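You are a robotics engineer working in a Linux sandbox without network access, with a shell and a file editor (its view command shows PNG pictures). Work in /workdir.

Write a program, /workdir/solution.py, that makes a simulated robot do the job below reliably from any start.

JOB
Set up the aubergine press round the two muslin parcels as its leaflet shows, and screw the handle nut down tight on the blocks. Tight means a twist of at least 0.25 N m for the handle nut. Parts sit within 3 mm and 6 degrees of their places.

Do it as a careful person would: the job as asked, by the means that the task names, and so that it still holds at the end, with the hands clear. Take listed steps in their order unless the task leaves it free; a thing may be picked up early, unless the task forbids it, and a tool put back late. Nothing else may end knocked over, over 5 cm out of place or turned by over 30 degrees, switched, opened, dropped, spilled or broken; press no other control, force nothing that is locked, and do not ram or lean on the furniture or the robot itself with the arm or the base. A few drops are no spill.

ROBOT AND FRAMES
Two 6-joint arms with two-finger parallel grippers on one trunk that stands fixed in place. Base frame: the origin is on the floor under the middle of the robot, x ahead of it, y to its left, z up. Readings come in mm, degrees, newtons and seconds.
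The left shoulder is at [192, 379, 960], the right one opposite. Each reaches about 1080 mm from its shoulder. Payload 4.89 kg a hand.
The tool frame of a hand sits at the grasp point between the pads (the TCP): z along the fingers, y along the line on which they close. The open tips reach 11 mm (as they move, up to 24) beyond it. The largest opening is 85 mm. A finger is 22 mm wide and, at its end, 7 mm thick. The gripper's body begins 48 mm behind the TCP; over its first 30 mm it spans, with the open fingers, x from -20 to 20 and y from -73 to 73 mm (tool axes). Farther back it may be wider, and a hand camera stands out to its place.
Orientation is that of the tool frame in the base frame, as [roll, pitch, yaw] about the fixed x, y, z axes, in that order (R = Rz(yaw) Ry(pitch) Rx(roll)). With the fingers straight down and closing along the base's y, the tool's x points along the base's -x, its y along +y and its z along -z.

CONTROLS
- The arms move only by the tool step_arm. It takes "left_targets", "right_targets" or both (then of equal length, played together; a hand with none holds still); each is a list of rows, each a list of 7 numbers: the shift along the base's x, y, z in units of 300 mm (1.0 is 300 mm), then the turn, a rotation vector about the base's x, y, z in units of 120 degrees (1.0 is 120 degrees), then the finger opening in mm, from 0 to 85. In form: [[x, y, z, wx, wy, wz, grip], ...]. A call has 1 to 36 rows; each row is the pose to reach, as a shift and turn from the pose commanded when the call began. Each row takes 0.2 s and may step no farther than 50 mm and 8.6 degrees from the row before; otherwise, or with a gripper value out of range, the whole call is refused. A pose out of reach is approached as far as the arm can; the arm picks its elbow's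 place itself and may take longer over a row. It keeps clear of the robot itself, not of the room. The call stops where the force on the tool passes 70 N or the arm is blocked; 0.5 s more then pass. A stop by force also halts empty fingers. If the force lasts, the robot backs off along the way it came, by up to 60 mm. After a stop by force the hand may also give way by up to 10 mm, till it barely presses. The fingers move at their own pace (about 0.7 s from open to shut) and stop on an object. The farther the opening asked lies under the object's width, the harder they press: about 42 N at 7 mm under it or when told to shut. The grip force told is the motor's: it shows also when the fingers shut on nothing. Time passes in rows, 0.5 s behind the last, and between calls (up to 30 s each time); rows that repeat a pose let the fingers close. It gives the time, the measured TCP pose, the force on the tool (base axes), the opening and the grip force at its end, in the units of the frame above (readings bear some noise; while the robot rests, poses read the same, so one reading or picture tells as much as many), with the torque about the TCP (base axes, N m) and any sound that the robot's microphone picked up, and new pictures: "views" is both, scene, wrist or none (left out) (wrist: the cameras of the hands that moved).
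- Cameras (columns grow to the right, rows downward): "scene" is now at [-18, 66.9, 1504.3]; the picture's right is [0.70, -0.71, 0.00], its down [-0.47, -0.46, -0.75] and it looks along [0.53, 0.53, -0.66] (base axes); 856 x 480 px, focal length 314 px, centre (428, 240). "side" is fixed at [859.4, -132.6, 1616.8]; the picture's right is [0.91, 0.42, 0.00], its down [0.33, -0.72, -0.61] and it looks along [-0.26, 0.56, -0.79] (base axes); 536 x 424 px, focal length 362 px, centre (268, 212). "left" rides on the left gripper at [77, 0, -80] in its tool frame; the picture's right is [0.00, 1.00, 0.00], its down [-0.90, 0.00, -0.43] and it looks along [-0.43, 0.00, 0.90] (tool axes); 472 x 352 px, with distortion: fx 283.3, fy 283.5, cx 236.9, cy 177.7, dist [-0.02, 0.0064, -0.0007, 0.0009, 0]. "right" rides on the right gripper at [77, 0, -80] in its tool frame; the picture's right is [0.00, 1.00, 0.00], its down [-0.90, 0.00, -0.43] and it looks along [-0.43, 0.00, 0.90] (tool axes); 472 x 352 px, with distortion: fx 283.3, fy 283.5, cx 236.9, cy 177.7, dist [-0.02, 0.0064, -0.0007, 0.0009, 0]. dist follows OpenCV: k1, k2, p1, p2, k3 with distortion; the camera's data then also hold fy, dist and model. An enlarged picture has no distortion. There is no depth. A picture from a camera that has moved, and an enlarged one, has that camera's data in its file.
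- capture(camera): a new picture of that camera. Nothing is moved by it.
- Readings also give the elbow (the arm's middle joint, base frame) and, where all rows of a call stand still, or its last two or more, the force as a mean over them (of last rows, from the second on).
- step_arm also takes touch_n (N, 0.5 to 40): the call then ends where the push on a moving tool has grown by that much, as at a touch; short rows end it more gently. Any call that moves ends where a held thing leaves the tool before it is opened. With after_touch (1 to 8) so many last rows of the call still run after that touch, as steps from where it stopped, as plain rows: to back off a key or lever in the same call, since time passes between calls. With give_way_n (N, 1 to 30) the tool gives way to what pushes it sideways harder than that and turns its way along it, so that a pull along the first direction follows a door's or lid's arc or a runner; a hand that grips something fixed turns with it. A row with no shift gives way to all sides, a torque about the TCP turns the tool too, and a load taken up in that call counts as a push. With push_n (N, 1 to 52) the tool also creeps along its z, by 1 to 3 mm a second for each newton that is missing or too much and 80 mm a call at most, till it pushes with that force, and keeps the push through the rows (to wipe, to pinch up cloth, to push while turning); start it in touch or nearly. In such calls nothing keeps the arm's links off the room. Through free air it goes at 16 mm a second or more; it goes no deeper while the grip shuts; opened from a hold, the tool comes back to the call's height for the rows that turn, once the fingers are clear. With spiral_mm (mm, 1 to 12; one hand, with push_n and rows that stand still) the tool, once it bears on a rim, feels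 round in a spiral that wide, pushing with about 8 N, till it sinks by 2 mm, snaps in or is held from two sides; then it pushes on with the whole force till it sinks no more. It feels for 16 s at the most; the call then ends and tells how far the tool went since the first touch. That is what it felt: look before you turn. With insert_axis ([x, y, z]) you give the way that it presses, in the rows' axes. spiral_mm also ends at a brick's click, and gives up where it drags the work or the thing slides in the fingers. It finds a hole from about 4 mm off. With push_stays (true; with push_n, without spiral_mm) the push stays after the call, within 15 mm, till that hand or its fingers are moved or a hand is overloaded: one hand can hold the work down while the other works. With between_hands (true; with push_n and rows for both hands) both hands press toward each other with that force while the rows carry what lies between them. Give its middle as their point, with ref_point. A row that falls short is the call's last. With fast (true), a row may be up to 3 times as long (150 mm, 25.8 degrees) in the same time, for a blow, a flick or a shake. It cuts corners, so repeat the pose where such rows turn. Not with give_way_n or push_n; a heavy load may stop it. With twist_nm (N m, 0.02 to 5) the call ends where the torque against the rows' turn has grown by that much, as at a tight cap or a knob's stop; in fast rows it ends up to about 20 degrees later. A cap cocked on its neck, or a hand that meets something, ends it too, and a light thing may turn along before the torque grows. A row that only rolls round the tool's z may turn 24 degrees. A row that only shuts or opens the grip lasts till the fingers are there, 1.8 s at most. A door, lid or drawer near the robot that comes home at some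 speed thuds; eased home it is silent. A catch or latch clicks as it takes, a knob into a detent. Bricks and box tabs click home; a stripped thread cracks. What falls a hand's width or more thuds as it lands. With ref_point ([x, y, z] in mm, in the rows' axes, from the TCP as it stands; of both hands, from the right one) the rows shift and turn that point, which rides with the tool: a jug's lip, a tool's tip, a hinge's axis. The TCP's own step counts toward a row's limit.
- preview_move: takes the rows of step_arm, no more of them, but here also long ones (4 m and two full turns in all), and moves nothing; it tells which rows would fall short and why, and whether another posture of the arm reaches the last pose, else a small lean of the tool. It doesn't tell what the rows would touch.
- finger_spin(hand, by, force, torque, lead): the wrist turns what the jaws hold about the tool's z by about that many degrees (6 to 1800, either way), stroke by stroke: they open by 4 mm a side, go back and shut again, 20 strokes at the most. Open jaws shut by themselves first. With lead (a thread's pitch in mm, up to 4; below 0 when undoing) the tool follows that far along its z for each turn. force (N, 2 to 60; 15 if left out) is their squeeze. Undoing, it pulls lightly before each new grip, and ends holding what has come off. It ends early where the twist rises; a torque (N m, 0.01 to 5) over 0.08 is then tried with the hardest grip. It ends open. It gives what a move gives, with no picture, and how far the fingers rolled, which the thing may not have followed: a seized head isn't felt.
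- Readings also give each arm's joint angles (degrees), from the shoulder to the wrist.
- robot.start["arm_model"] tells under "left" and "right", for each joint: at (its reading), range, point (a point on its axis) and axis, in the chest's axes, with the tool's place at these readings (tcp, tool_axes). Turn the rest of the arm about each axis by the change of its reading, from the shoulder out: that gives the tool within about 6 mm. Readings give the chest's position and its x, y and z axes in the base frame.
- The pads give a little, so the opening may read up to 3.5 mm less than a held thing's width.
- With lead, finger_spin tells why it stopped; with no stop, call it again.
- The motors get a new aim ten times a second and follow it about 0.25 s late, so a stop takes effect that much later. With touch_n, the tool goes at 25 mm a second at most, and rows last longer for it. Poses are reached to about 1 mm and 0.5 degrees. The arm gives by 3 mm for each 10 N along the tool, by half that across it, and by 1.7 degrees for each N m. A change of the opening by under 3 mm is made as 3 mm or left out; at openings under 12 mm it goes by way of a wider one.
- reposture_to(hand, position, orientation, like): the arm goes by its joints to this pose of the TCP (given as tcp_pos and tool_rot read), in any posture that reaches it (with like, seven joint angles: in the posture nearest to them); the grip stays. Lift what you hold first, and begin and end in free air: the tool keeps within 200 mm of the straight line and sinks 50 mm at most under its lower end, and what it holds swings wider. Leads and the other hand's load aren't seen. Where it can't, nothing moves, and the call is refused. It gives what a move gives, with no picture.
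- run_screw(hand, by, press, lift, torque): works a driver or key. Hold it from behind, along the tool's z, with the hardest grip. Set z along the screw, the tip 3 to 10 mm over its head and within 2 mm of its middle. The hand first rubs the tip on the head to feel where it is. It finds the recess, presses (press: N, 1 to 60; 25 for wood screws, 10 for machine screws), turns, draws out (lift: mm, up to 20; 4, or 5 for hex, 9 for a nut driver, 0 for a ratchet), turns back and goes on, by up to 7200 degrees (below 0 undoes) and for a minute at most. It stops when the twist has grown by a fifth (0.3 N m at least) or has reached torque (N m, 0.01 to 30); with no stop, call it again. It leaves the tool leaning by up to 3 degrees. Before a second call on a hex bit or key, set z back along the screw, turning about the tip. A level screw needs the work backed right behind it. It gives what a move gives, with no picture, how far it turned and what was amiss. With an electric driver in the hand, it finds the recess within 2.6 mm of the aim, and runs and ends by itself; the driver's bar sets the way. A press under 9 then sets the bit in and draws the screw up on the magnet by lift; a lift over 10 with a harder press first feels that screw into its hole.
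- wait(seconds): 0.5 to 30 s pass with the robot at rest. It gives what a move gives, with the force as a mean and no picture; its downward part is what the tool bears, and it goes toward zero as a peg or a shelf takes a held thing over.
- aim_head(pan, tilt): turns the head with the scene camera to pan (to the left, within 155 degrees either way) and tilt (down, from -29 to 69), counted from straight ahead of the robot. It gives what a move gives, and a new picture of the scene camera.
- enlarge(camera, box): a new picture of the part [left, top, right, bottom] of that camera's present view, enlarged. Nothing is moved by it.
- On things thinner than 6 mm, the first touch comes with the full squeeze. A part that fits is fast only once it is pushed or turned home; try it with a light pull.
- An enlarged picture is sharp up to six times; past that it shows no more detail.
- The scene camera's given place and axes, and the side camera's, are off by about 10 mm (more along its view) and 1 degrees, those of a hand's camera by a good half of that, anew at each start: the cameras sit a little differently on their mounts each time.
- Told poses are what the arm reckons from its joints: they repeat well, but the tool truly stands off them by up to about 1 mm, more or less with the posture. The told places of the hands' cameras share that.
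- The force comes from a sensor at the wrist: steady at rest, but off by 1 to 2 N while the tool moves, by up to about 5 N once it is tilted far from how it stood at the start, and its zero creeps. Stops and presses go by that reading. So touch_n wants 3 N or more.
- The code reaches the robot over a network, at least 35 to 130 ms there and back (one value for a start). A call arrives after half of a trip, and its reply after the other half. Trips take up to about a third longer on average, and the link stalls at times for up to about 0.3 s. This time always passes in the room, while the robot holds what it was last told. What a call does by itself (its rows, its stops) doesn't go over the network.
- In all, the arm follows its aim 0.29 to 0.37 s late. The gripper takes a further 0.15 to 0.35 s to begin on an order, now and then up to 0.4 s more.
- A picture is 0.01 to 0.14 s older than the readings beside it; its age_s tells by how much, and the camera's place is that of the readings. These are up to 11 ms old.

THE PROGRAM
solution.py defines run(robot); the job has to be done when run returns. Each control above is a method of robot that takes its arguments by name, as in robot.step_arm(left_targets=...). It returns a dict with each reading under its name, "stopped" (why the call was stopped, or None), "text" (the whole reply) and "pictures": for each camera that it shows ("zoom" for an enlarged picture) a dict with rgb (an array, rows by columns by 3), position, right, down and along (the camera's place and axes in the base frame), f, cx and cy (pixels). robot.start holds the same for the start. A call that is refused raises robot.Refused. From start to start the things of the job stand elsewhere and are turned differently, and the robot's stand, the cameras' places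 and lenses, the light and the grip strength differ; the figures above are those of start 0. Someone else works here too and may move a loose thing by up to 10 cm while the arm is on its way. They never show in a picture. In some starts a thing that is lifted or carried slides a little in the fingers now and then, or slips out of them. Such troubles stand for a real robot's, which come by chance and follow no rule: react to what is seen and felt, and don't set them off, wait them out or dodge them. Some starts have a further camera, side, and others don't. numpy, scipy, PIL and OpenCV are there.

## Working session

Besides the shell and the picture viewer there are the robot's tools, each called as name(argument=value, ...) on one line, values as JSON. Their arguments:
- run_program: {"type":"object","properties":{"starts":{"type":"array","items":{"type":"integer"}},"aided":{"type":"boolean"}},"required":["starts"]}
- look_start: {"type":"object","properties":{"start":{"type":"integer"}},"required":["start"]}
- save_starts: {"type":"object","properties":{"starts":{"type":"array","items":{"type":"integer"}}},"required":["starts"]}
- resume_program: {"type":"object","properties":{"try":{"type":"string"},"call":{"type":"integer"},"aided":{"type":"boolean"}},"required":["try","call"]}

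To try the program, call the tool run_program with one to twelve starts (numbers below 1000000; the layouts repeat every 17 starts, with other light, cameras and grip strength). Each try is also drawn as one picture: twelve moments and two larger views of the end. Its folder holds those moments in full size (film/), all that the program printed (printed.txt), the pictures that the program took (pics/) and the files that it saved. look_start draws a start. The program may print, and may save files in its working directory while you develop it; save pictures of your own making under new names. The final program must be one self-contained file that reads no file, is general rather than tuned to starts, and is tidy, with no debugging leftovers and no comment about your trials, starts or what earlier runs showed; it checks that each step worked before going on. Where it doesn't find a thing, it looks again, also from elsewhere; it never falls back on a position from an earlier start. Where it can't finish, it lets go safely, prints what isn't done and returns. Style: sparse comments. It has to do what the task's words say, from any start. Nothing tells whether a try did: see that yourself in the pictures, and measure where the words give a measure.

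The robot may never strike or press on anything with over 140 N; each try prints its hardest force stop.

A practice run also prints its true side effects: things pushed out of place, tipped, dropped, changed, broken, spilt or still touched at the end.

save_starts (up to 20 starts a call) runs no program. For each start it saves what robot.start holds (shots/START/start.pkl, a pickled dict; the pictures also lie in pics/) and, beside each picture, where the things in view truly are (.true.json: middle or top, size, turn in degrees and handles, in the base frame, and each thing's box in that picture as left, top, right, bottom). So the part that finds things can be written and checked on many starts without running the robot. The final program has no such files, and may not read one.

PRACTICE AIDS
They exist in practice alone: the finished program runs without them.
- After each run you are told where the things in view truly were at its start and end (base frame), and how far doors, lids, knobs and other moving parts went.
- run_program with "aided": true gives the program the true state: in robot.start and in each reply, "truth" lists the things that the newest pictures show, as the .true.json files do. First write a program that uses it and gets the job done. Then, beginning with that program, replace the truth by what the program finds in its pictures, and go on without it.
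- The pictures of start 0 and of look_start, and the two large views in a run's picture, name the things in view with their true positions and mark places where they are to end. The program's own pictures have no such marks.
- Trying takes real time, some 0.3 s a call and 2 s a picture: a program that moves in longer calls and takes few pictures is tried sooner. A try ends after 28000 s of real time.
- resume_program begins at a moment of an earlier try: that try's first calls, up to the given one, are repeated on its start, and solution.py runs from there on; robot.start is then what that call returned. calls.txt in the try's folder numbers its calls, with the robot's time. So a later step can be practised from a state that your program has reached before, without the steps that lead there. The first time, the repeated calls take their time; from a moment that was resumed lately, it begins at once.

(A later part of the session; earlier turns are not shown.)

```bash
cd /workdir; sed -n 540,760p src/f_job.py
```

```text
        self.park(idle)
        if not passed:
            raise Trouble(f"the {giver.load.shape.name} can't be handed over")

    def draw_out(self, body):
        """Slides a part to where it can be pinched; False if there is no way."""
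        others = self.obstacles(body)

        def merit(move):
            moved = Body(body.shape, shift(*move) @ body.pose)
            edge = apply(inv(self.frame), moved.middle)[1] + FRONT - 60
            bare = self.bare(apply(moved.pose, body.shape.core), self.views) if body.heights[0] < TRAY - 2 else 0
            return (min(moved.gap(other, 50) for other in others) + 8 * min(edge, 0) + 120 * bare - norm(move) / 10
                    - 20 * self.shunned[patch(body.pose), tuple(move)])

        def frees(move):
            return any(rescues(self.ready, Body(body.shape, shift(*move) @ body.pose), others, Counter()))

        return self.drag(body, filter(frees, sorted(slides(body, others), key=merit, reverse=True)))

    def stir(self, body):
        """Nudges a part that no hand can take: toward the spindle at first, then another way each time."""
        bearing = heading(self.pan.middle - body.middle) + 135 * self.nudges
        self.nudges += 1
        self.drag(body, arc(14, 8, bearing, bearing + 315))

    def drag(self, body, moves, slack=3.0):
        """Makes the first of the moves that a hand can, with its shut fingertips on the part's top; False if none."""
        drag = next(drags(self.ready, body, moves, self.obstacles(body)), None)
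        if drag is None:
            return False
        arm, pose, move = drag
        self.shunned[patch(body.pose), tuple(move)] += 1
        self.employ(arm)
        arm.travel(raised(pose, 40), self.obstacles(), opening=0)
        self.loose = [other for other in self.loose if other is not body]
        self.doubts.append(body.middle + np.r_[move, 0] / 2)
        arm.lower(raised(pose, -5), 40, slow=14, touch=4)
        log("draw", body, move, arm.name, lean(pose), (arm.pose - pose)[:3, 3], arm.force, arm.stopped)
        pressed = raised(arm.pose, -2.5)
        arm.move(pressed, shift(*move * (1 + slack / norm(move))) @ pressed, length=4, touch_n=20)
        log("drawn", (arm.pose - pose)[:3, 3], arm.force, arm.stopped)
        arm.rise(60)
        return True

    def make_room(self, body):
        """Takes the press a little away from a part beside it; False if that gains nothing."""
        def gap(move):
            return Body(PAN, move @ self.pan.pose).gap(body, 100)

        if gap(np.eye(4)) > 60:
            return False
        moves = [move for move in self.press_moves() if self.bend_over(move @ self.pan.pose) > 30]
        move = max(moves, key=gap, default=np.eye(4))
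        if gap(move) < gap(np.eye(4)) + 25 or not self.carry_press(move):
            return False
        self.doubts.insert(0, body.middle)
        return True

    def take(self, plan):
        arm, body, grasp = plan.arm, plan.body, plan.grasp
        body.pose, others = plan.start, self.things(body)

        def look(*offsets):
            view, before = arm.look(apply(body.pose, body.shape.corners)), body.middle
            tries = [Body(body.shape, shift(*offset) @ body.pose) for offset in ((0, 0), *offsets)]
            sure, seen = best_fit(tries, [view], on_level, others, (3, 2, 1.5, 1, 1))
            body.pose = seen.pose
            log("look", body, body.middle - before, sure, view=view, bodies=[body])
            return sure, norm(body.middle - before)

        def give_up():
            arm.rise(60)
            self.loose.remove(body)
            raise Lost(body)

        self.shunned[patch(body.pose @ grasp.pose)] += 1
        self.employ(arm)
        arm.travel(approach(body, body.pose @ grasp.pose, grasp.width), self.obstacles(), plan.opening)
        first, _ = look(*arc(4, 4))
        if first < (0.45 if body.shape is PARCEL and not upright(body) else 0.6):
            give_up()
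        target = body.pose @ grasp.pose
        deeper = 1.0 if body.shape is BOARD else 0.0
        arm.lower(raised(target, -deeper), (arm.pose - target)[2, 3] - 10, way=way_up(target))
        log("down", untwist(inv(target) @ arm.pose), arm.force, arm.stopped)
        if upright(body):
            deep = (arm.pose - target)[2, 3] < (2.5 if body.shape in (BOARD, HOOP) else 5)
        else:
            if arm.stopped:
                arm.rise(1)
            deep = bite(body, arm.pose, grasp.width) > 0.45 * bite(body, target, grasp.width)
            log("bite", bite(body, arm.pose, grasp.width), bite(body, target, grasp.width))
        second, moved = look()
        if second < 0.6 * first or moved > 3 or not deep:
            give_up()
        arm.grip(grasp.width - 8)
        log("grip", arm.width, arm.squeeze, arm.force)
        if not arm.gripping or abs(arm.width + 0.5 - grasp.width) > 3:
            arm.grip(plan.opening)
            give_up()
        self.loose.remove(body)
        arm.load, arm.slid = Body(body.shape, inv(arm.pose) @ body.pose), 0.0
        self.lift(arm)
        self.check_hold(arm, arm.look(self.around_load(arm)))

    def lift(self, arm):
        """Lifts the part just taken, out from under the hoop if it lies beside the basket."""
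        outward = (arm.held.middle - self.pan.middle)[:2]
        way = [Body(arm.load.shape, raised(arm.held.pose, height)) for height in (20, 40, 60)]
        if HOOP_STEP in self.built and norm(outward) > 60 and min(map(self.built[HOOP_STEP].gap, way)) < 4:
            arm.move(raised(arm.pose, 8), shift(*outward * 14 / norm(outward), 18) @ arm.pose, length=8)
        arm.rise(60)

    def around_load(self, arm):
        corners = apply(arm.held.pose, arm.load.shape.corners)
        return np.vstack([corners, corners - 10 * UP])

    def check_hold(self, arm, view, others=()):
        """Measures how the part lies in the fingers now, and whether it has slid down in them."""
        if not arm.gripping:
            raise Trouble(f"the {arm.load.shape.name} slipped out")
        body = arm.held
        pose = slipped(body, arm.pose, view, np.arange(-arm.slid, 26 - arm.slid, 1.3), others)
        body.pose = body.pose if pose is None else pose
        rolled = [Body(PARCEL, body.pose @ turn(z=yaw)) for yaw in (-9, -6, -3, 3, 6, 9) if body.shape is PARCEL]
        leeway = {body: (0.2, 0.3)} if pose is None else {}
        _, body = best_fit([body, *rolled], [view], lambda b: in_fingers(b, arm.pose, *leeway.get(b, (1, 1))),
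                           others, (2, 1.5, 1, 0.8), 0.08)
        arm.slid = max(0.0, arm.slid + (arm.held.middle - body.middle)[2])
        log("hold", untwist(inv(arm.held.pose) @ body.pose), support(body, [view], others), arm.width, np.array(slipped.info[0]), *slipped.info[1:], *["SLID"] * (pose is not None), view=view, bodies=[body])
        arm.load.pose = inv(arm.pose) @ body.pose

    def let_go(self, arm):
        body = arm.held
        arm.grip(arm.width + RELEASE)
        arm.load = None
        if abs(arm.pose[2, 1]) > 0.7:
            arm.move(shift(*way_up(arm.pose) * 20) @ arm.pose, length=5)
        arm.rise(60)
        return body

    def set_down(self, arm, goal, anyhow=False):
        """Stands the held part on the table or a tray; anyhow lets it go at whatever height it touches."""
        arm.travel(raised(goal @ inv(arm.load.pose), 55), self.obstacles())
        self.check_hold(arm, arm.look(self.around_load(arm)))
        arm.lower(raised(goal @ inv(arm.load.pose), -8 - arm.slid), 50, slow=20, touch=5)
        log("set_down", untwist(inv(goal) @ arm.held.pose), arm.force, arm.stopped)
        height = arm.held.pose[2, 3] - goal[2, 3]
        if not arm.gripping or height > 7 and not anyhow:
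            raise Trouble("the part didn't come down on the table")
        body = self.let_go(arm)
        body.pose = shift(*(body.pose - goal)[:2, 3]) @ goal
        if abs(height) < 3 and goal[2, 2] > 0.999:
            self.loose.append(body)
        else:
            self.doubts.append(body.middle)

    def look_at_press(self, arm, clear=True):
        """Checks the pan and, while it hangs clear of its seat, the held part."""
        view = arm.look(np.vstack([apply(self.pan.pose, prism(arc(95), 0, 30)), self.around_load(arm)]))
        if clear or not arm.gripping:
            self.check_hold(arm, view, self.things())
        self.check_press(view, held=[arm.held])
        return view

    def put(self, arm, k, goal):
        """Seats the held part as step k asks and lets go of it."""
        shape, entry, place = STEPS[k].shape, KIT[STEPS[k].shape].entry, inv(self.pan.pose) @ goal
        outward = self.pan.pose[:3, :2] @ apply(place, shape.middle)[:2]
        outward *= entry.outward / max(norm(outward), 1)

        def target():
            return self.pan.pose @ place @ inv(arm.load.pose)

        hovers = [shift(*outward * share) @ raised(target(), entry.hover) for share in (1, 0.7, 0.4, 0.2)]
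        arm.travel(next((pose for pose in hovers if arm.posture(pose, 14.0)), hovers[-1]), self.obstacles())
        for attempt in range(3):
            self.look_at_press(arm)
            if arm.clearance(target(), self.obstacles(), arm.width + 3) < -2:
                raise Trouble(f"the {shape.name} lies badly in the fingers")
            deeper = 0 if entry.drop else 2.5 + arm.slid
            arm.lower(raised(target(), -deeper), entry.straight, 18 if shape in (STAVE, NUT) else 8)
            log("set", untwist(inv(target()) @ arm.pose), arm.force, arm.torque, arm.stopped)
            if attempt and shape in (STAVE, NUT) and arm.gripping and (arm.pose - target())[2, 3] > entry.sag:
                arm.feel_in()
                log("spiral", untwist(inv(target()) @ arm.pose), arm.force, arm.stopped)
            if entry.drop and arm.stopped:
                arm.rise(0.8)
            view, body = self.look_at_press(arm, False), arm.held
            height = misfit(body, [self.pan.pose @ place])[0][2]
            down = height < entry.sag + 1.8 * attempt * (shape is BLOCK)
            if down and not entry.drop:
                body.pose = raised(body.pose, -height)
                if shape is not STAVE:
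                    fit(body, [view], on_level(body, 0.5, 0.5), self.things(), (2, 1.5, 1, 0.8))
                arm.load.pose = inv(arm.pose) @ body.pose
            offset, angle = misfit(body, [self.pan.pose @ place])
            log("seat", offset, angle, "height", height, support(body, [view], self.things()), view=view, bodies=[body])
            if down and (shape is STAVE or norm(offset[:2]) < 1.5 + 0.4 * attempt and angle < 3.5):
                self.built[k] = Body(shape, raised(self.let_go(arm).pose, -entry.drop))
                return self.inspect(arm, k)
            if arm.slid > 5 and not down:
                break
            arm.rise(6 if down else 12)
        raise Trouble(f"the {shape.name} doesn't go into its place", self.pan.middle)

    def inspect(self, arm, k):
        """Checks the part just set, and the others of its kind."""
        view, right = arm.look(apply(self.pan.pose, prism(arc(90), 0, 110))), True
        self.check_press(view)
        for j, body in self.built.items():
            if body.shape is STEPS[k].shape:
                goals, others = self.places(j), self.things(body)
                poses = [body.pose, min(goals, key=lambda goal: norm(goal - body.pose))]
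                poses += [body.pose @ turn(z=yaw) for yaw in (-4, 4) if body.shape is PARCEL]
                tries = [Body(body.shape, pose) for pose in poses]
                sure, seen = best_fit(tries, [view], lambda b: on_level(b, yaw=2, height=0.3, tilt=0.5), others)
                log("placed" if j == k else "  other", j, *misfit(seen, goals), sure, *["WRONG"][:int(disorder(seen, goals) > 1)], view=view if j == k else None, bodies=[seen])
                if j == k or sure > 0.7:
                    body.pose = seen.pose
```

```bash
cd /workdir; cat src/e_grasps.py
```

```text
# ---------------------------------------------------------------- parts and grasps

Grasp = namedtuple("Grasp", "pose width cost")
Plan = namedtuple("Plan", "cost arm body start grasp opening goal")
Step = namedtuple("Step", "shape places")
Entry = namedtuple("Entry", "outward hover straight drop sag")
Part = namedtuple("Part", "count sure entry grasps clamps spare_clamps rests flips")


def pinches(tips, yaw, tilt, width, cost=0.0):
    """Both ways round to have the fingertips at a point of a part, closing along its y turned by yaw."""
    pose = shift(*tips) @ turn(z=yaw) @ turn(y=tilt) @ DOWN @ shift(z=-tip_reach(width))
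    return [Grasp(pose @ turn(z=roll), width, cost + abs(tilt) / 10) for roll in (0, 180)]


def grasps_for(shape):
    """A positive tilt leans the hand toward the x that goes with the closing direction."""
    grasps = []
    for side in (-1, 1):
        if shape is STAVE:
            for tilt in (0, 10, 20, 30, 38)[side < 0:]:
                slant = side * np.radians(tilt)
                grasps += pinches((-17 * np.tan(slant), 0, 76.5 + 6 * np.sin(abs(slant))), 0, side * tilt, 12)
                grasps += pinches((-13 * np.tan(slant), 0, 84), 0, side * tilt, 12, 3)
            for height, tilt in product((72, 50), (45, 60)):
                grasps += pinches((-3 * side, 0, height), 0, side * tilt, 12, 3)
            for tilt in (0, 15)[side < 0:]:
                grasps += pinches((0, -side * tilt / 5, 76), 90, side * tilt, 32, 4)
            for height, tilt in product((76, 62, 45), (30, 40, 50, 60)):
                back = 11 * np.cos(np.radians(tilt)) - 5
                grasps += pinches((0, side * back, height), 90, side * tilt, 32, 4 + abs(height - 62) / 20)
        elif shape is PARCEL:
            for offset, tilt in ((19, 12), (18, 20), (16, 30)):
                grasps += pinches((side * offset, 25, 25), 0, side * tilt, 34.5)
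                grasps += pinches((side * (offset + 1), 25, 37), 0, side * tilt, 34.5, 3)
        elif shape is HOOP:
            for yaw in range(0, 180, 15):
                grasps += pinches(apply(turn(z=yaw), (0, side * 59, 11)), yaw, 0, 16)
            for yaw, tilt in product(range(0, 180, 30), (-40, -20, 20, 40)):
                grasps += pinches(apply(turn(z=yaw), (0, side * 59, 9 + abs(tilt) / 10)), yaw, tilt, 17, 3)
        elif shape is BOARD:
            for tilt in (0, 7, 14)[side < 0:]:
                grasps += pinches((0, 24.6, 22.5 + tilt / 10), 90, side * tilt, 12.4, tilt / 5)
            for tilt in (0, 15, 30):
                grasps += pinches((side * 17, 24.6, 13 + tilt / 6), 0, side * tilt, 12, 5)
        elif shape is BLOCK:
            for tilt in (0, 10, -10, 20, -20):
                grasps += pinches((side * 4, 0, 14), 0, tilt, 72)
            for tilt in (35, 45, 55):
                grasps += pinches((side, 0, 13), 0, side * tilt, 72)
            for tilt in (0, 12, 24, -12, 45):
                grasps += pinches((0, side * 21, 14), 90, side * tilt, 20, 2)
        elif shape is PAN:
            for yaw in range(0, 180, 20):
                grasps += pinches(apply(turn(z=yaw), (-7 * side, 0, 127)), yaw, side * 45, 12)
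        else:
            for tilt in (0, 8, 20)[side < 0:]:
                grasps += pinches((0, 0, 13 + tilt / 5), 0, side * tilt, 29.5, tilt / 4)
    return grasps


def clamps_for(shape):
    """Where a fallen part can be pinched from any side: a point, the closing direction and the width there."""
    x, y, z = np.eye(3)
    spokes = np.c_[arc(1, 12), np.zeros(12)]
    if shape is STAVE:
        return [(h * z, axis, width) for h in (-2.5, 14, 32, 50, 68, 86, 102.5) for axis, width in ((x, 32), (y, 12))]
    if shape is PARCEL:
        return [((a, 24, 26), z, 53) for a in (-20, 0, 20)] + [((a, 25.4, 16), y, 34.5) for a in (-10, 0, 10)]
    if shape is HOOP:
        return [clamp for out in spokes for clamp in
                ((65.5 * out + 5 * z, out, 3), (59 * out + 14 * z, out, 16), (64 * out + 9.5 * z, z, 19))]
    if shape is BOARD:
        return [((0, 26.6, 4.7), y, 38), ((0, 24.6, 17), x, 64), ((0, 24.6, 13), z, 26)] + [
            clamp for side in (-1, 1) for clamp in (((17 * side, 24.6, 17), y, 12), ((31 * side, 24.6, 13), z, 26))]
    if shape is BLOCK:
        return [(12 * z, y, 72)] + [((0, a, 12), *across) for a in (-24, 0, 24) for across in ((x, 20), (z, 24))]
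    if shape is PAN:
        return []
    return [(1.5 * z, out, 56) for out in spokes[:6]] + [(20 * z, y, 29.5)] + [
        ((side * a, 0, 26), (0, *out[:2]), width)
        for out in spokes[:6] for side in (-1, 1) for a, width in ((28, 10), (48, 15))]


def spare_clamps_for(shape):
    """Less firm clamps, near a part's edges, for when little of it is free."""
    _, y, z = np.eye(3)
    if shape is STAVE:
        return [((a, 0, h), y, 12) for a in (-12, 12) for h in (4, 25, 50, 75, 96)]
    if shape is PARCEL:
        return ([((a, 25, h), y, 34.5) for a in (-19, 0, 19) for h in (8, 26, 44)]
                + [((*point, 26), z, 53) for point in [*arc(36, 5, 25, 155), (-16, 13), (16, 13)]])
    if shape is BOARD:
        return ([((*point, 4.7), z, 9.5) for point in [*arc(41, 11, 20, 160), (-20, 13), (0, 13), (20, 13)]]
                + [((a, 24.6, 21), y, 12) for a in (-27, 0, 27)])
    return []


def part(shape, count, sure, entry, falls=(), flip=None):
    """What the job needs to know of a kind of part: falls turn it onto its other sides, flip onto itself."""
    centred = shift(*-shape.middle)
    rests = [raised(fall @ centred, -Body(shape, fall @ centred).heights[0]) for fall in falls]
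    flips = [] if flip is None else [inv(centred) @ flip @ centred]
    return shape, Part(count, sure, Entry(*entry), grasps_for(shape), clamps_for(shape), spare_clamps_for(shape),
                       [np.eye(4), *rests], [np.eye(4), *flips])


KIT = dict([part(PARCEL, 2, 0.42, (25, 46, 36, 0, 6), (turn(x=90), turn(x=-90))),
            part(STAVE, 8, 0.3, (12, 52, 44, 0, 9), (turn(x=90), turn(y=90)), turn(y=180)),
            part(HOOP, 1, 0.36, (0, 58, 54, 5, 3)),
            part(BOARD, 2, 0.3, (8, 50, 44, 0, 5), (turn(x=124), turn(x=180), turn(x=-133))),
            part(BLOCK, 2, 0.45, (8, 34, 28, 0, 2.4), (turn(y=90),), turn(y=180)),
            part(NUT, 1, 0.22, (0, 44, 38, 0, 6)),
            part(PAN, 1, 1, (0, 0, 0, 0, 0))])
ROUND = (HOOP, NUT)
NUT_START, NUT_SEAT = 134.6, 123.5
HUB_GRASP = min(KIT[NUT].grasps, key=lambda grasp: grasp.cost)
RELEASE, PASS_BACK, FINGER_ROOM = 5.5, 75, 4
# The tool in a parcel's frame, with the side of its shut fingertips low on the round wall.
PUSH = at(0, 43.4, 8, 90) @ turn(y=7) @ at(11, 0, 0, 180) @ DOWN @ shift(z=-tip_reach(0))


def leaflet_steps():
    """Each step's shape with its equally good places in the pan's frame."""
    def turns(pose, step):
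        return [pose @ turn(z=yaw) for yaw in range(0, 360, step)]
    steps = [Step(PARCEL, [turn(z=yaw) @ shift(0, 0.6, PLATFORM)]) for yaw in (0, 180)]
    steps += [Step(STAVE, turns(turn(z=yaw) @ at(SLOT_RADIUS, 0, SLOT_FLOOR, 90), 180)) for yaw in range(0, 360, 45)]
    steps += [Step(HOOP, turns(shift(z=96.5), 15))]
    steps += [Step(BOARD, [at(0, 0, 77.5, yaw)]) for yaw in (0, 180)]
    steps += [Step(BLOCK, turns(shift(x, 0, 99.5), 180)) for x in (-SEAT_OFFSET, SEAT_OFFSET)]
    return steps + [Step(NUT, turns(shift(z=NUT_START), 15))]


STEPS = leaflet_steps()
HOOP_STEP = [step.shape for step in STEPS].index(HOOP)


def misfit(body, goals):
    """How far a body's middle is off the nearest of the goals, and by what angle."""
    errors = [(body.middle - apply(goal, body.shape.middle), norm(untwist(inv(goal) @ body.pose)[3:]))
              for goal in goals]
    offset, angle = min(errors, key=lambda error: norm(error[0]) + error[1])
    return offset, lean(body.pose) if body.shape in ROUND else angle


def disorder(body, goals):
    """Over 1 where a part sits too far off its place, or nearly so; the hoop can still be slid to the middle."""
    offset, angle = misfit(body, goals)
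    return max(norm(offset[:2]) / (9 if body.shape is HOOP else 2.6), abs(offset[2]) / 3, angle / 5)


def strain(arm, pose, rise):
    """A cost for a pose near the arm's limits; infinite if it, or the pose above it, is out of reach."""
    low = pose[2, 2] < -0.45 and arm.posture(pose, 16.0)
    high = low and arm.posture(raised(pose, rise), 16.0)
    if not high:
        return np.inf
    return max(0, 40 - min(low.bend, high.bend)) / 8 + max(0, abs(low.roll) - 110) / 40


def strains(arms, shape, poses):
    """The cost of holding a part at each pose, by each arm, with each grasp."""
    return np.array([[[strain(arm, pose @ grasp.pose, 60) + grasp.cost / 2 for grasp in KIT[shape].grasps]
                      for arm in arms] for pose in poses])


def twins(body):
    return [body.pose @ flip for flip in KIT[body.shape].flips]


def upright(body):
    return max(pose[2, 2] for pose in twins(body)) > 0.98


def patch(pose):
    """A name for the place of a tool's fingertips."""
    return tuple(apply(pose, (0, 0, 20)) // 25)


def penalty(shunned, pose):
    """The cost of a grasp at a place where others have failed."""
    failures = shunned[patch(pose)]
    return 1.5 * failures if failures < 3 else np.inf


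def bite(body, pose, width):
    """How much of a part lies between a tool's pads."""
    points = [(x, 0, tip_reach(width) - z) for x in range(-10, 11, 2) for z in range(30)]
    return (body.distance(apply(pose, points)) < 0).sum()


def way_up(pose):
    """The steepest way out between a tool's pads, for a rise of one mm."""
    closing = pose[:3, 1]
    return (UP - closing[2] * closing) / (1 - closing[2] ** 2)


def approach(body, pose, width):
    """The pose from which a tool comes down on a part."""
    rise = 22 + body.heights[1] - apply(pose, gripper(round(width)).corners)[:, 2].min()
    return shift(*way_up(pose) * rise) @ pose


def best_plan(arms, body, goals, obstacles, shunned):
    """The cheapest way for one arm to take a part and set it at one of the goals, or None."""
    starts, grasps, best = twins(body), KIT[body.shape].grasps, None

    @lru_cache(maxsize=None)
    def taking(start, arm, k):
        pose, width = starts[start] @ grasps[k].pose, grasps[k].width
        free = all(arm.clearance(p, obstacles, width, 1.0) > 0 for p in (pose, approach(body, pose, width)))
        for play in (16, 12, 7, 4) if free else ():
            opening = min(85, width + play)
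            room = arm.clearance(pose, obstacles, opening, 6.0)
            if room > min(2, play - 3.5):
                return room + play, opening
        return -np.inf, None

    costs = strains(arms, body.shape, starts)[:, None] + strains(arms, body.shape, goals)
    for index in np.argsort(costs, axis=None):
        start, goal, arm, k = np.unravel_index(index, costs.shape)
        cost, arm, grasp = costs.flat[index], arms[arm], grasps[k]
        if cost >= (best.cost if best else np.inf):
            break
        room, opening = taking(start, arm, k)
        cost += (22 - room) / 4 + shunned[arm, id(grasp)] + penalty(shunned, starts[start] @ grasp.pose)
        if cost < (best.cost if best else np.inf):
            room = arm.clearance(goals[goal] @ grasp.pose, obstacles, min(85, grasp.width + RELEASE - 1), 6.0)
            if room >= 0 and (best is None or cost + (6 - room) / 4 < best.cost):
                best = Plan(cost + (6 - room) / 4, arm, body, starts[start], grasp, opening, goals[goal])
    return best


def relay_plan(arms, body, stops, goals, obstacles, shunned):
    """A plan that stands a part at one of the stops so that it can go on to a goal from there, or None."""
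    if not stops or not best_plan(arms, body, twins(body), obstacles, shunned):
        return None
    costs = strains(arms, body.shape, stops)
    there, onward = (strains(arms, body.shape, poses).min(0) + costs for poses in (twins(body), goals))
    costs = there.min((1, 2)) + onward.min((1, 2))
    found = []
    for k in np.argsort(costs)[:80]:
        if costs[k] >= min([cost for cost, _ in found], default=np.inf) - 1:
            break
        first = best_plan(arms, body, [stops[k]], obstacles, shunned)
        second = first and best_plan(arms, Body(body.shape, stops[k]), goals, obstacles, Counter())
        if second:
            found.append((first.cost + second.cost, first))
    return min(found, key=lambda option: option[0])[1] if found else None


def rescues(arms, body, obstacles, shunned):
    """Plans without a goal that take a fallen part from any side, the surest first."""
    part = KIT[body.shape]
    yield from clampings(arms, body, part.clamps, range(-54, 55, 18), obstacles, shunned)
    yield from clampings(arms, body, part.clamps + part.spare_clamps, range(-54, 55, 9), obstacles, shunned)


def clampings(arms, body, clamps, tilts, obstacles, shunned):
    options = []
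    for (point, axis, width), tilt, depth in product(clamps, tilts, (12, 6, 1, -1.5, -3)):
        closing = body.pose[:3, :3] @ axis
        slope = np.degrees(np.arcsin(np.clip(closing[2], -1, 1)))
        pose = (at(*apply(body.pose, point), heading(closing) - 90) @ turn(x=slope) @ turn(y=tilt)
                @ DOWN @ shift(z=depth - tip_reach(width)))
        if abs(closing[2]) < 0.85 and bite(body, pose, width) >= 12:
            cost = lean(pose) / 25 - depth / 4 + norm(point - body.shape.middle) / 15 + penalty(shunned, pose)
            options += [(cost + strain(arm, rolled, 60), arm, rolled, width)
                        for arm in arms for rolled in (pose, pose @ turn(z=180))]
    options = [option for option in options if option[0] < np.inf]
    for cost, arm, pose, width in sorted(options, key=lambda option: option[0]):
        way = [shift(*way_up(pose) * height) @ pose for height in (0, 10, 22, 45)] + [approach(body, pose, width)]
        for opening in (width + 15, width + 7) if arm.clearance(pose, obstacles, width, 2.0) > 1 else ():
            if all(arm.clearance(stage, [body, *obstacles], opening, 3.0) > 2 for stage in way):
                yield Plan(cost, arm, body, body.pose, Grasp(inv(body.pose) @ pose, width, 0), opening, None)
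                break


def tipping_plan(arms, body, places, obstacles, shunned):
    """One arm's plan to take a fallen part and lean it so far at one of the places that it drops onto its foot."""
    for plan in islice(rescues(arms, body, obstacles, shunned), 200):
        hold, opening = plan.grasp.pose, plan.grasp.width + RELEASE
        for slope, yaw in product((-61, 61), range(0, 360, 30)):
            tool = turn(z=yaw) @ turn(x=slope) @ DOWN
            leaning = Body(body.shape, tool @ inv(hold))
            if leaning.pose[2, 2] < 0.85 or Body(gripper(round(opening)), tool).heights[0] < leaning.heights[0] + 2:
                continue
            for place in places:
                goal = shift(*np.subtract(place, (*leaning.middle[:2], leaning.heights[0]))) @ leaning.pose
                way = [shift(*way_up(tool) * height) @ goal @ hold for height in (0, 20)]
                if min(map(Body(body.shape, goal).gap, obstacles)) > 4 and all(
                        strain(plan.arm, pose, 60) < 5 and plan.arm.clearance(pose, obstacles, opening) > 1
                        for pose in way):
                    return plan._replace(goal=goal)
    return None


def slides(body, obstacles):
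    """The level moves that a part is free to make: in any direction, and along a tray's racks up to its rim."""
    def free(move):
        moved = Body(body.shape, shift(*move) @ body.pose)
        return all(moved.gap(other, 6) > least for other, least in limits)

    limits = [(other, min(body.gap(other), 0 if other.shape in TRAYS else 6) - 1.5) for other in obstacles]
    along = [side * other.pose[:2, 0] for other in obstacles if other.shape is TRAYS[0] for side in (-1, 1)]
    for way in [*arc(1, 16), *along]:
        run = next((length - 2 for length in range(2, 162, 2) if not free(way * length)), 160)
        yield from (way * length for length in {45, 90, run} if 3 < length <= min(run, 158))


def drags(arms, body, moves, obstacles):
    """For each move in turn, arms and poses that have the shut fingertips on a part's top; the best first."""
    def top(point):
        column = point + np.outer(np.arange(110), UP)
        return column[np.flatnonzero(body.distance(column) < 0).max()]

    core = apply(body.pose, body.shape.core)
    tops = [top(core[np.argmin(norm(core[:, :2] - spot, axis=1))])
            for spot in body.middle[:2] + np.vstack([(0, 0), arc(0.55 * body.shape.radius, 6)])]
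    hands = []
    for yaw, tilt, roll in product(range(0, 360, 20), (5, 20, 32, 44, 55), range(0, 360, 90)):
        attitude = turn(z=yaw) @ turn(y=tilt) @ turn(z=roll) @ DOWN
        corners = apply(attitude, gripper(0).corners)
        hands.append(shift(*-corners[corners[:, 2] < corners[:, 2].min() + 0.1].mean(0)) @ attitude)
    touches = [(arm, shift(*point) @ hand, point - body.middle) for arm, point, hand in product(arms, tops, hands)]
    touches = [(strain(arm, pose, 40) + lean(pose) / 20, arm, pose, lever) for arm, pose, lever in touches]
    touches = [touch for touch in touches if touch[0] < np.inf and touch[1].clearance(touch[2], obstacles, 0, 3.0) > 2]
    for move in moves:
        way = np.r_[move, 0] / norm(move)
        for _, arm, pose, _ in sorted(touches, key=lambda t: t[0] + abs(np.cross(way, t[3])[2]) / 8 - way @ t[3] / 20):
            if all(arm.clearance(shift(*move * share) @ pose, obstacles, 0, 3.0) > 2 for share in (1, 0.66, 0.33)):
                yield arm, pose, move


def can_pass(shape, giving, taking):
    """Whether a part can go from one grasp to another, with each hand coming and going along its fingers."""
    part = Body(shape, np.eye(4))
    return -0.55 < giving.pose[:3, 2] @ taking.pose[:3, 2] < 0.5 and all(
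        Body(gripper(round(min(85, moving.width + play))), moving.pose @ shift(z=-back)).gap(other, 6.0) > room
        for back in (0, 15, 35) for moving, still, play in ((taking, giving, 13), (giving, taking, 8))
        for other, room in ((Body(gripper(round(still.width)), still.pose), 4), (part, 1.5)))


def meeting(shape, hands, spots, obstacles):
    """A part's pose at one of the spots at which both arms reach it with their grasps, or None."""
    left, right = (grasp.pose[:3, 2] for arm, grasp in sorted(hands, key=lambda hand: -hand[0].side))
    across, up = (right - left) / norm(right - left), -(left + right) / norm(left + right)
    attitude = np.eye(4)
    attitude[:3, :3] = np.cross(across, up), across, up
    poses = [at(*spot, yaw) @ attitude @ shift(*-shape.middle) for spot in spots for yaw in (0, 25, -25)]
    costs = [sum(strain(arm, pose @ grasp.pose, 0) for arm, grasp in hands) + pose[2, 3] / 100 for pose in poses]
    for k in np.argsort(costs)[:np.isfinite(costs).sum()]:
        if min(map(Body(shape, poses[k]).gap, obstacles)) > 29 and all(
                arm.clearance(poses[k] @ grasp.pose @ shift(z=-back), obstacles, grasp.width) > 20
                for arm, grasp in hands for back in (0, PASS_BACK)):
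            return poses[k]
    return None


def passing_plans(arms, body, goals, spots, obstacles, shunned):
    """One arm's plan to take a fallen part and the other's to take it over and set it at a goal, or None."""
    shape, grasps = body.shape, KIT[body.shape].grasps
    if len(arms) < 2 or not goals:
        return None
    costs = strains(arms, shape, goals)

    @lru_cache(maxsize=None)
    def goal_for(arm, k):
        opening = min(85, grasps[k].width + RELEASE)
        return next((goals[j] for j in np.argsort(costs[:, arm, k]) if costs[j, arm, k] < 6
                     and arms[arm].clearance(goals[j] @ grasps[k].pose, obstacles, opening, 6.0) >= 0), None)

    for first in islice(rescues(arms, body, obstacles, shunned), 80):
        other = 1 - arms.index(first.arm)
        for k in np.argsort(costs[:, other].min(0)):
            taker, grasp, goal = arms[other], grasps[k], goal_for(other, k)
            firm = not (shape is BOARD and grasp.pose[0, 1] ** 2 > 0.5)
            if firm and goal is not None and can_pass(shape, first.grasp, grasp):
                pose = meeting(shape, [(first.arm, first.grasp), (taker, grasp)], spots, obstacles)
                if pose is not None:
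                    return first, Plan(0, taker, body, pose, grasp, min(85, grasp.width + 13), goal)
    return None
```

```bash
cd /workdir; sed -n 284,297p src/f_job.py; cat src/d_arm.py; cat dev/rec.py; cat dev/ed.py; cat dev/res.sh dev/lg.sh dev/hook_c.py
```

```text
            sure, seen = best_fit(tries, views, lambda body: on_level(body, yaw=1, height=0.3, tilt=0.5), others)
            hoop.pose = seen.pose if sure > 0.65 else hoop.pose
            log("skew", self.skew, sure)
            if sure < 0.5 and len(views) > 1:
                del self.built[HOOP_STEP]

    @property
    def skew(self):
        """How far the hoop is off the pan's middle, as it is when the staves lean."""
        return (self.built.get(HOOP_STEP, self.pan).pose - self.pan.pose)[:2, 3]

    @property
    def front(self):
        """The step of the parcel on the robot's side of the pan."""


# ---------------------------------------------------------------- arms

UPPER_ARM, FOREARM, WRIST_SIDE, WRIST_LINK, HAND_LENGTH = 425.0, 392.0, 134.0, 100.0, 242.0
Posture = namedtuple("Posture", "swing bend roll links")


def spin_and_tilt(pose):
    """Splits a tool's orientation into a spin about the vertical and a tilt from it."""
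    axis = np.cross(-UP, pose[:3, 2])
    tilt = axis / max(norm(axis), 1e-9) * np.degrees(np.arctan2(norm(axis), -pose[2, 2]))
    return heading((turn(*-tilt) @ pose @ DOWN)[:, 0]), tilt


def detours(start, target, low):
    """Simple ways to a target, the lowest first: straight, over what lies between and, to stay low, round it."""
    yield [target]
    offsets = sorted([(0, 0), *arc(45, 8), *arc(100, 12)], key=lambda p: norm(p) + norm((target - start)[:2, 3] + p))
    for rise in (0, 25, 50, 80, 110, 135, 160) if low else (0, 35, 70, 110, 160):
        first, last = (raised(p, max(start[2, 3], target[2, 3]) + rise - p[2, 3]) for p in (start, target))
        for lift, offset in product(([], [first]), offsets) if low else [([first], (0, 0))]:
            yield [*lift, shift(*offset) @ last, target]


class Arm:
    def __init__(self, robot, name):
        self.robot, self.name = robot, name
        self.side = 1 if name == "left" else -1
        self.shoulder = np.add(robot.start["chest position"], robot.start["arm_model"][name]["point"][0])
        self.mount, self.cast, self.calibrated = np.eye(4), (-12, 10), False
        self.load, self.slid, self.offset = None, 0.0, np.zeros(3)
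        self.blocked, self.neighbour, self.table = [], [], None
        self.read(robot.start)
        self.opening = min(85.0, self.width)

    def read(self, reply):
        self.pose = shift(*(self.offset + reply[self.name + "_tcp_pos"]))
        self.pose[:3, :3] = Rotation.from_euler("xyz", reply[self.name + "_tool_rot"], degrees=True).as_matrix()
        self.force = np.array(reply[self.name + "_force"])  #dev
        self.torque = np.array(reply[self.name + "_torque"])
        self.width = reply[self.name + "_gripper_width"]
        self.squeeze = reply[self.name + "_gripper_force"]
        self.stopped = reply["stopped"]

    def posture(self, pose, bend=20.0):
        """The elbow-up posture for a tool pose, or None if it is out of reach."""
        along = pose[:3, 2]
        wrist = pose[:3, 3] - HAND_LENGTH * along
        out = wrist - self.shoulder
        if norm(out[:2]) < 330:
            return None
        swing = np.radians(heading(out)) + self.side * np.arcsin(WRIST_SIDE / norm(out[:2]))
        ahead, beside = np.array([np.cos(swing), np.sin(swing), 0]), np.array([-np.sin(swing), np.cos(swing), 0])
        link = np.cross(along, beside)
        link /= norm(link)
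        far, high = (out - WRIST_LINK * link) @ ahead, (out - WRIST_LINK * link)[2]
        span = np.hypot(far, high)
        cosine = (span ** 2 - UPPER_ARM ** 2 - FOREARM ** 2) / (2 * UPPER_ARM * FOREARM)
        roll = np.degrees(np.arctan2(np.cross(pose[:3, 0], link) @ along, -link @ pose[:3, 0]))
        if not -0.85 < cosine < np.cos(np.radians(bend)) or abs(roll) > 185 - bend:
            return None
        rise = np.arctan2(high, far) + np.arccos((UPPER_ARM + FOREARM * cosine) / span)
        elbow = self.shoulder + UPPER_ARM * (np.cos(rise) * ahead + np.sin(rise) * UP)
        joint = wrist - WRIST_LINK * link
        forearm = joint + self.side * 127 * beside
        links = [wrist, joint, (joint + forearm) / 2, forearm, *(forearm + t * (elbow - forearm) for t in (0.25, 0.5))]
        return Posture(np.degrees(swing), np.degrees(np.arccos(cosine)), roll, np.array(links))

    def between(self, a, b, length=45.0, angle=8.0):
        """Poses from a to b, turning the way that the wrist's range allows."""
        (spin_a, tilt_a), (spin_b, tilt_b) = spin_and_tilt(a), spin_and_tilt(b)
        spin = wrap(spin_b - spin_a)
        ends = [self.posture(pose, 5.0) for pose in (a, b)]
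        if all(ends):
            rough = ends[1].swing - ends[1].roll - ends[0].swing + ends[0].roll
            spin = rough + wrap(spin - rough)
        count = max(1, int(np.ceil(max(norm((b - a)[:3, 3]) / length, (abs(spin) + norm(tilt_b - tilt_a)) / angle))))
        return [shift(*(a[:3, 3] + t * (b - a)[:3, 3])) @ turn(*(tilt_a + t * (tilt_b - tilt_a)))
                @ turn(z=spin_a + t * spin) @ DOWN for t in np.arange(1, count + 1) / count]

    def play(self, poses, opening=None, **options):
        """Runs through the poses, a row each, until the end or a stop."""
        self.opening = self.opening if opening is None else float(np.clip(opening, 0, 85))
        poses = list(poses)
        while poses:
            rows = []
            for pose in poses[:36]:
                rotation = Rotation.from_matrix(pose[:3, :3] @ self.pose[:3, :3].T).as_rotvec(degrees=True)
                if rows and norm(rotation) > 170:
                    break
                rows.append([*(pose - self.pose)[:3, 3] / 300, *rotation / 120, self.opening])
            self.read(self.robot.step_arm(**{self.name + "_targets": rows}, **options))
            if self.stopped or norm((poses[len(rows) - 1] - self.pose)[:3, 3]) > 25:
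                return False
            del poses[:len(rows)]
        return True

    def move(self, *targets, opening=None, length=45.0, rest=1, **options):
        poses = [self.pose]
        for target in targets:
            poses += self.between(poses[-1], target, length)
        return self.play(poses[1:] + poses[-1:] * rest, opening, **options)

    def lower(self, target, straight, slow=5.0, touch=6.0, way=UP):
        """Goes to the target, in a straight line from that height and slowly at the end; stops at a touch."""
        height = min(straight, self.pose[2, 3] - target[2, 3])
        above, near = (shift(*way * h) @ target for h in (height, min(slow, height)))
        self.play(self.between(self.pose, above, 5.0, 2.0) + [above] + self.between(above, near, 5.0)
                  + self.between(near, target, 1.8) + [target], touch_n=touch)

    def feel_in(self):
        """Searches in a spiral for the seat of what the hand holds."""
        rows = [[0] * 6 + [self.opening]] * 2
        self.read(self.robot.step_arm(**{self.name + "_targets": rows}, push_n=8, spiral_mm=3, insert_axis=[0, 0, -1]))

    def rise(self, height):
        self.move(raised(self.pose, min(height, 15)), raised(self.pose, height), length=18)

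    def roll(self, angle, step=22.5, **options):
        """Turns the tool about its own axis; clockwise is positive for a hand that points down."""
        count = int(np.ceil(abs(angle) / step))
        rows = [[0, 0, 0, *self.pose[:3, 2] * angle * (k + 1) / count / 120, self.opening] for k in range(count)]
        self.read(self.robot.step_arm(**{self.name + "_targets": rows}, **options))
        return not self.stopped

    def grip(self, opening):
        self.play([self.pose] * 3, opening)

    @property
    def held(self):
        return Body(self.load.shape, self.pose @ self.load.pose)

    @property
    def bulk(self):
        """The hand and what it holds, as obstacles for the other one."""
        return [Body(gripper(round(self.width)), self.pose)] + ([self.held] if self.load else [])

    @property
    def gripping(self):
        return self.squeeze > 5 and self.width > self.opening + (2 if self.opening else 0.8)

    def look(self, points=None):
        """A view from the hand's camera, enlarged to fit the points."""
        if points is None:
            picture = self.robot.capture(camera=self.name)["pictures"][self.name]
        else:
            local = apply(inv(self.pose @ CAMERA @ self.mount), points)
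            pixels = local[:, :2] / np.maximum(local[:, 2:], 1) * HAND_FOCAL + HAND_PICTURE / 2
            low, high = np.clip(pixels.min(0) - 12, 0, HAND_PICTURE), np.clip(pixels.max(0) + 12, 0, HAND_PICTURE)
            half = HAND_PICTURE / 2 * np.clip(((high - low) / HAND_PICTURE).max(), 0.22, 0.98)
            middle = np.clip((low + high) / 2, half, HAND_PICTURE - half)
            corners = np.r_[middle - half, middle + half].tolist()
            picture = self.robot.enlarge(camera=self.name, box=corners)["pictures"]["zoom"]
        view = View(picture, self.mount, self.width, self.cast)
        self.offset += (view.tool - self.pose)[:3, 3]
        self.pose = view.tool
        return view

    def clearance(self, pose, obstacles, opening=None, limit=30.0):
        """The free space round the hand, the wrist and the forearm; negative where they would hit or fall short."""
        posture = self.posture(pose, 12.0)
        if posture is None:
            return -100.0
        hand = Body(gripper(round(self.opening if opening is None else opening)), pose)
        gaps = [limit, apply(pose, hand.shape.corners)[:, 2].min() + 3 - TABLE, posture.links[:, 2].min() - 70 - TABLE]
        for body in [*obstacles, *self.neighbour]:
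            gaps += [hand.gap(body, limit), body.distance(posture.links).min() - 70]
        return min(gaps)

    def viewpoints(self, target, distance, obstacles, aim=(0, 0)):
        """All free tool poses that have the target at that distance, aim degrees off the picture's middle."""
        poses = []
        for yaw, pitch in product(range(0, 360, 20), (-40, -25, -10, 5, 20, 35)):
            attitude = turn(z=yaw) @ turn(y=pitch) @ DOWN
            sight = apply(attitude @ CAMERA @ turn(*aim), (0, 0, distance))
            pose = shift(*(target - sight)) @ attitude
            high = apply(pose, gripper(85).corners)[:, 2].min() > TABLE + 135
            if high and self.posture(pose, 28.0) and self.clearance(pose, obstacles, 85) >= 25:
                poses.append(pose)
        return [pose for pose in poses if all(norm((pose - spot)[:3, 3]) > 90 for spot in self.blocked)]

    def route(self, target, obstacles):
        """Waypoints of a free way to the target; a load goes low and keeps away from the table's edge."""
        def room(pose, sags=(0, 16)):
            gap = self.clearance(pose, obstacles, limit=16.0)
            for sag in sags if self.load else ():
                load = Body(self.load.shape, raised(pose @ self.load.pose, -sag))
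                gap = min([gap, load.heights[0] - TABLE - 20] + [load.gap(body, 16.0) for body in obstacles])
            return gap

        def needed(pose):
            return min([15.0] + [slack + 0.1 * norm((pose - end)[:3, 3]) for end, slack in ends])

        def free(*stops):
            poses = [p for a, b in zip(stops, stops[1:]) for p in self.between(a, b, 15.0, 6.0)]
            return all(room(p) >= needed(p) for first in (0, 2, 1, 3) for p in poses[::-1][first::4])

        def inland(pose):
            return apply(inv(self.table) @ pose @ self.load.pose, self.load.shape.middle)[1] if self.load else 0

        if room(target, (0,)) < -1:
            raise Trouble(f"the {self.name} arm has no room at its goal")
        ends = [(end, room(end) - 3) for end in (self.pose, target)]
        least = min(inland(self.pose), inland(target), 140 - FRONT)
        for way in detours(self.pose, target, self.load is not None):
            if min(map(inland, way)) >= least and free(self.pose, *way):
                return way
        trees, random = ([[self.pose]], [[target]]), np.random.default_rng(0)
        for k in range(900):
            own, other = trees[k % 2], trees[1 - k % 2]
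            way = own[random.integers(len(own))]
            turning = self.between(way[-1], other[0][0])
            pose = (turning[random.integers(len(turning))] if random.random() < 0.5 else way[-1]).copy()
            pose[:3, 3] = way[-1][:3, 3] + random.uniform((-90, -80, 0), (60, 80, 70)) * random.choice((0.4, 1))
            if inland(pose) >= least - k / 4 and free(way[-1], pose):
                own.append([*way, pose])
                rest = min(other, key=lambda w: norm((w[-1] - pose)[:3, 3]))
                if free(pose, rest[-1]):
                    way = (own[-1] + rest[::-1])[::1 - 2 * (k % 2)]
                    for i in range(len(way) - 2, 0, -1):
                        if free(way[i - 1], way[i + 1]):
                            del way[i]
                    return way[1:]
        raise Trouble(f"the {self.name} arm has no free way")

    def travel(self, target, obstacles, opening=None):
        self.move(*np.repeat(self.route(target, obstacles), 2, axis=0), opening=opening)
        if self.stopped or norm((self.pose - target)[:3, 3]) > 6:
            self.blocked.append(target)
            raise Trouble(f"the {self.name} arm didn't arrive ({self.stopped})")


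import pickle, time as _time
from PIL import Image
class Rec:
    """Dev wrapper: records pictures."""
    def __init__(s,r): s.r=r; s.Refused=r.Refused; s.start=r.start; s.pics=[]; s.tag=''; s.last=r.start; s.n=0; s.logs=[]; s.k=0; s.calls=[]; s.t0=_time.time()
    def __getattr__(s,k):
        f=getattr(s.r,k)
        def g(**kw):
            s.n+=1
            if _time.time()-s.t0>CAP: raise TimeoutError('dev cap')
            o=f(**kw)
            if 'left_tcp_pos' in o: s.last=o
            s.calls.append((s.n,k,kw,{a:b for a,b in o.items() if a not in('pictures','truth')}))
            if o.get('truth'): s.truth=o['truth']
            if o.get('stopped') and 'as much as was asked' not in o['stopped']: log('  STOP',o['stopped'][:150])
            if k not in('capture','enlarge'):
                snd=[l for l in o['text'].split('\n') if 'sound' in l.lower() or 'heard' in l.lower()]
                if snd: log('  SOUND',*snd)
            else:
                c=kw['camera']; s.pics.append(dict(pic=list(o['pictures'].values())[0],cam=c,tag=s.tag,n=s.n,wide=k=='capture' and c in HANDS,truth=o.get('truth'),w=s.last.get(c+'_gripper_width')))
            return o
        return g
    def save(s,**extra):
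        pickle.dump(dict(pics=s.pics,logs=s.logs,calls=s.calls,**extra),open('rec.pkl','wb'))
np.set_printoptions(precision=2,suppress=True,linewidth=200)
def pl(b): return '%s(%.1f,%.1f,%.1f|%.1f lean %.1f)'%(b.shape.name,*b.middle,heading(b.pose[:,0]),lean(b.pose))
SH={s.name:s for s in (PAN,ROOM,LEAFLET,STAVE,HOOP,PARCEL,BOARD,BLOCK,NUT)}
def pk(b): return b and (b.shape.name,b.pose.copy())
def unpk(t): return t and Body(SH[t[0]],t[1])
def draw(v,bodies,k=1,col=(0,255,0)):
    im=cv2.resize(v.rgb.astype(np.uint8),None,fx=k,fy=k,interpolation=cv2.INTER_CUBIC)
    for b in bodies:
        e=moved_edges(b.pose,b.shape.edges); e=e[facing(e,v.pose[:3,3])[0]]
        e=e[v.shows(e[:,:3],[o for o in bodies if o.shape is not LEAFLET])]
        for u in (v.project(e[:,:3])[0]+.5)*k-.5: cv2.circle(im,(int(u[0]*16),int(u[1]*16)),9,col,-1,cv2.LINE_AA,4)
    return im
REC=None
def log(tag,*a,view=None,bodies=()):
    o=[pl(x) if isinstance(x,Body) else '%.2f'%x if isinstance(x,(float,np.floating)) else x[:24] if isinstance(x,str) and x.startswith('stopped in row') and tag!='  STOP' else x for x in a]
    with open('log.txt','a') as f: print('%4d %4.0fs'%(REC.n,REC.last['time']),tag,*o,file=f)
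    if view is not None:
        REC.logs.append(dict(tag=tag,n=REC.n,pic=len(REC.pics)-1,bodies=[pk(b) for b in bodies]))
        Image.fromarray(draw(view,bodies)).save('v%04d_%s.jpg'%(REC.n,tag.split()[0]),quality=92)
def checkpoint(J):
    pickle.dump(dict(n=REC.n,start={x:REC.start[x] for x in REC.start if x!='truth'},pan=pk(J.pan),fixtures=[pk(b) for b in J.fixtures],loose=[pk(b) for b in J.loose],built={k:pk(b) for k,b in J.built.items()},
        arms=[(a.mount,a.cast,a.calibrated,a.opening) for a in J.arms],st={a:getattr(J,a) for a in('frame','surveyed','refuted','doubts')},homes=[pk(b) for b in J.homes],trays={TRAYS.index(k):b.pose for k,b in J.trays.items()},
        views=[(p['pic'],p['cam'],p['w']) for p in REC.pics if p.get('wide')][-9:]),open('ck%04d.pkl'%REC.n,'wb'))
    log('=== ck',len(J.built))
    if len(J.built)>=STOP: raise StopIteration
def restore(robot,path):
    global REC
    D=pickle.load(open(path,'rb'))
    REC=Rec(robot); REC.start=D['start']; REC.n=D['n']; J=Job(REC); REC.last=D['start']
    J.pan=unpk(D['pan']); J.fixtures=[unpk(b) for b in D.get('fixtures') or [D['leaflet']]]; J.loose=[unpk(b) for b in D['loose']]; J.built={k:unpk(b) for k,b in D['built'].items()}
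    J.__dict__.update(D['st']); J.homes=[unpk(b) for b in D.get('homes') or [t for t in D['loose'] if t[0]!='stave']]
    r=REC.wait(seconds=0.5)
    for a,t in zip(J.arms,D['arms']): a.mount,a.cast,a.calibrated,a.opening=t; a.read(r)
    A={a.name:a for a in J.arms}
    J.views=[View(p,A[c].mount,w,A[c].cast) for p,c,w in D['views']]
    REC.pics=[dict(pic=p,cam=c,w=w,wide=True,n=0,tag='',truth=None) for p,c,w in D['views']]
    J.trays={TRAYS[k]:Body(TRAYS[k],p) for k,p in D.get('trays',{}).items()}
    if J.views and not J.trays: J.find_trays(J.views)
    if J.frame is not None:
        for a,o in zip(J.arms,J.arms[::-1]): o.neighbour=[Body(PARKED_ARM,J.parking(a))]; o.table=J.frame
    return J
def judge(T):
    p=[t for t in T if 'pan' in t['name']]
    if not p: return 'no pan'
    P=at(*p[0]['centre'][:2],TABLE,p[0]['yaw'])@shift(0,8.5,0); o={}
    S=[t['centre'][:2] for t in T if 'stave' in t['name'] and norm(t['centre'][:2]-P[:2,3])<58]
    if len(S)==8: P[:2,3]=np.mean(S,0)
    N={'muslin parcel':(PARCEL,(0,25.7,26)),'basket stave':(STAVE,(0,0,50)),'steel hoop':(HOOP,(0,0,8.7)),'half board':(BOARD,(0,26.6,13)),'pressing block':(BLOCK,(0,0,12)),'handle nut':(NUT,(0,0,18.25))}
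    for t in T:
        if t['name'] in N:
            sh,c=N[t['name']]; G=[P@g for s in STEPS if s.shape is sh for g in s.places]
            if sh is PARCEL: G=[g@shift(0,-.6,0) for g in G]
            if sh is NUT: G=[P@shift(z=NUT_SEAT)]
            d=min(norm(apply(g,c)-t['centre']) for g in G)
            a=0 if sh in ROUND else min(abs(wrap(heading(g[:,0])-t['yaw'],sh.period)) for g in G if norm(apply(g,c)-t['centre'])<d+.1)
            o.setdefault(sh.name[:6],[]).append('%.1f/%.0f'%(d,max(a,min(t['tilt'],180-t['tilt']))))
    return '; '.join('%s x%d %.1f/%d'%(k,len(v),max(float(x.split('/')[0]) for x in v),max(int(x.split('/')[1]) for x in v)) for k,v in o.items())
def drive(J):
    import traceback
    try:
        t=J.work()
        try:
            a=min(J.ready,key=lambda a:norm((a.pose-J.pan.pose)[:3,3])); a.rise(60); REC.truth=None; v=a.look(apply(J.pan.pose,prism(arc(100),0,150))); log('end',view=v,bodies=[J.pan,*J.built.values()])
            if REC.truth: print(judge(REC.truth)); log('JUDGE',judge(REC.truth))
        except Exception as e: print('judge',repr(e))
        J.finish()
        print('tight' if J.tight else 'NOT DONE %s'%t,J.faults(),len(J.built),'t=%.0f'%REC.last['time'],[l.split('TROUBLE')[1].strip()[:44] for l in open('log.txt') if 'TROUBLE' in l])
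    except StopIteration: print('reached',len(J.built),[l.split('TROUBLE')[1].strip()[:44] for l in open('log.txt') if 'TROUBLE' in l])
    except Exception: print(traceback.format_exc()[-900:])
    finally: REC.save(arms={a.name:(a.mount,a.cast) for a in J.arms})
def run(robot):
    global REC
    if RESUME: return drive(restore(robot,RESUME))
    REC=Rec(robot); drive(Job(REC))
RESUME=None; CAP=3300; STOP=99
def sub(f,a,b):
    f='/workdir/'+f; s=open(f).read(); assert s.count(a)==1,(f,s.count(a),a); open(f,'w').write(s.replace(a,b))
def cut(f,a,b,new):
    f='/workdir/'+f; s=open(f).read(); i=s.index(a); j=s.index(b,i) if b else len(s); open(f,'w').write(s[:i]+new+s[j:])
A,B,C,D,E,F=['src/'+n+'.py' for n in('a_shapes','b_vision','c_search','d_arm','e_grasps','f_job')]
#!/bin/bash
# res.sh RUN CALL [hook]: build a solution that resumes from a checkpoint
cd /workdir/dev; (cat rec.py $3; echo "RESUME='/workdir/runs/$1/ck$(printf %04d $2).pkl'") > t_all.py; ./build.sh dev/t_all.py; ls /workdir/runs/$1/ck$(printf %04d $2).pkl
#!/bin/bash
# lg.sh RUN [from] [to] [extra pattern]
awk -v a=${2:-0} -v b=${3:-99999} '$1>=a && $1<=b' /workdir/runs/$1/log.txt | grep -E "TROUBLE|DROP|draw|SLID|examine|gone|WRONG|review|RELAY|JUDGE${4:+|$4}" | sed -E 's/ lean / L/g; s/\.[0-9]([,|])/\1/g; s/ +/ /g' | cut -c1-150
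STOP=3; CAP=1800
```

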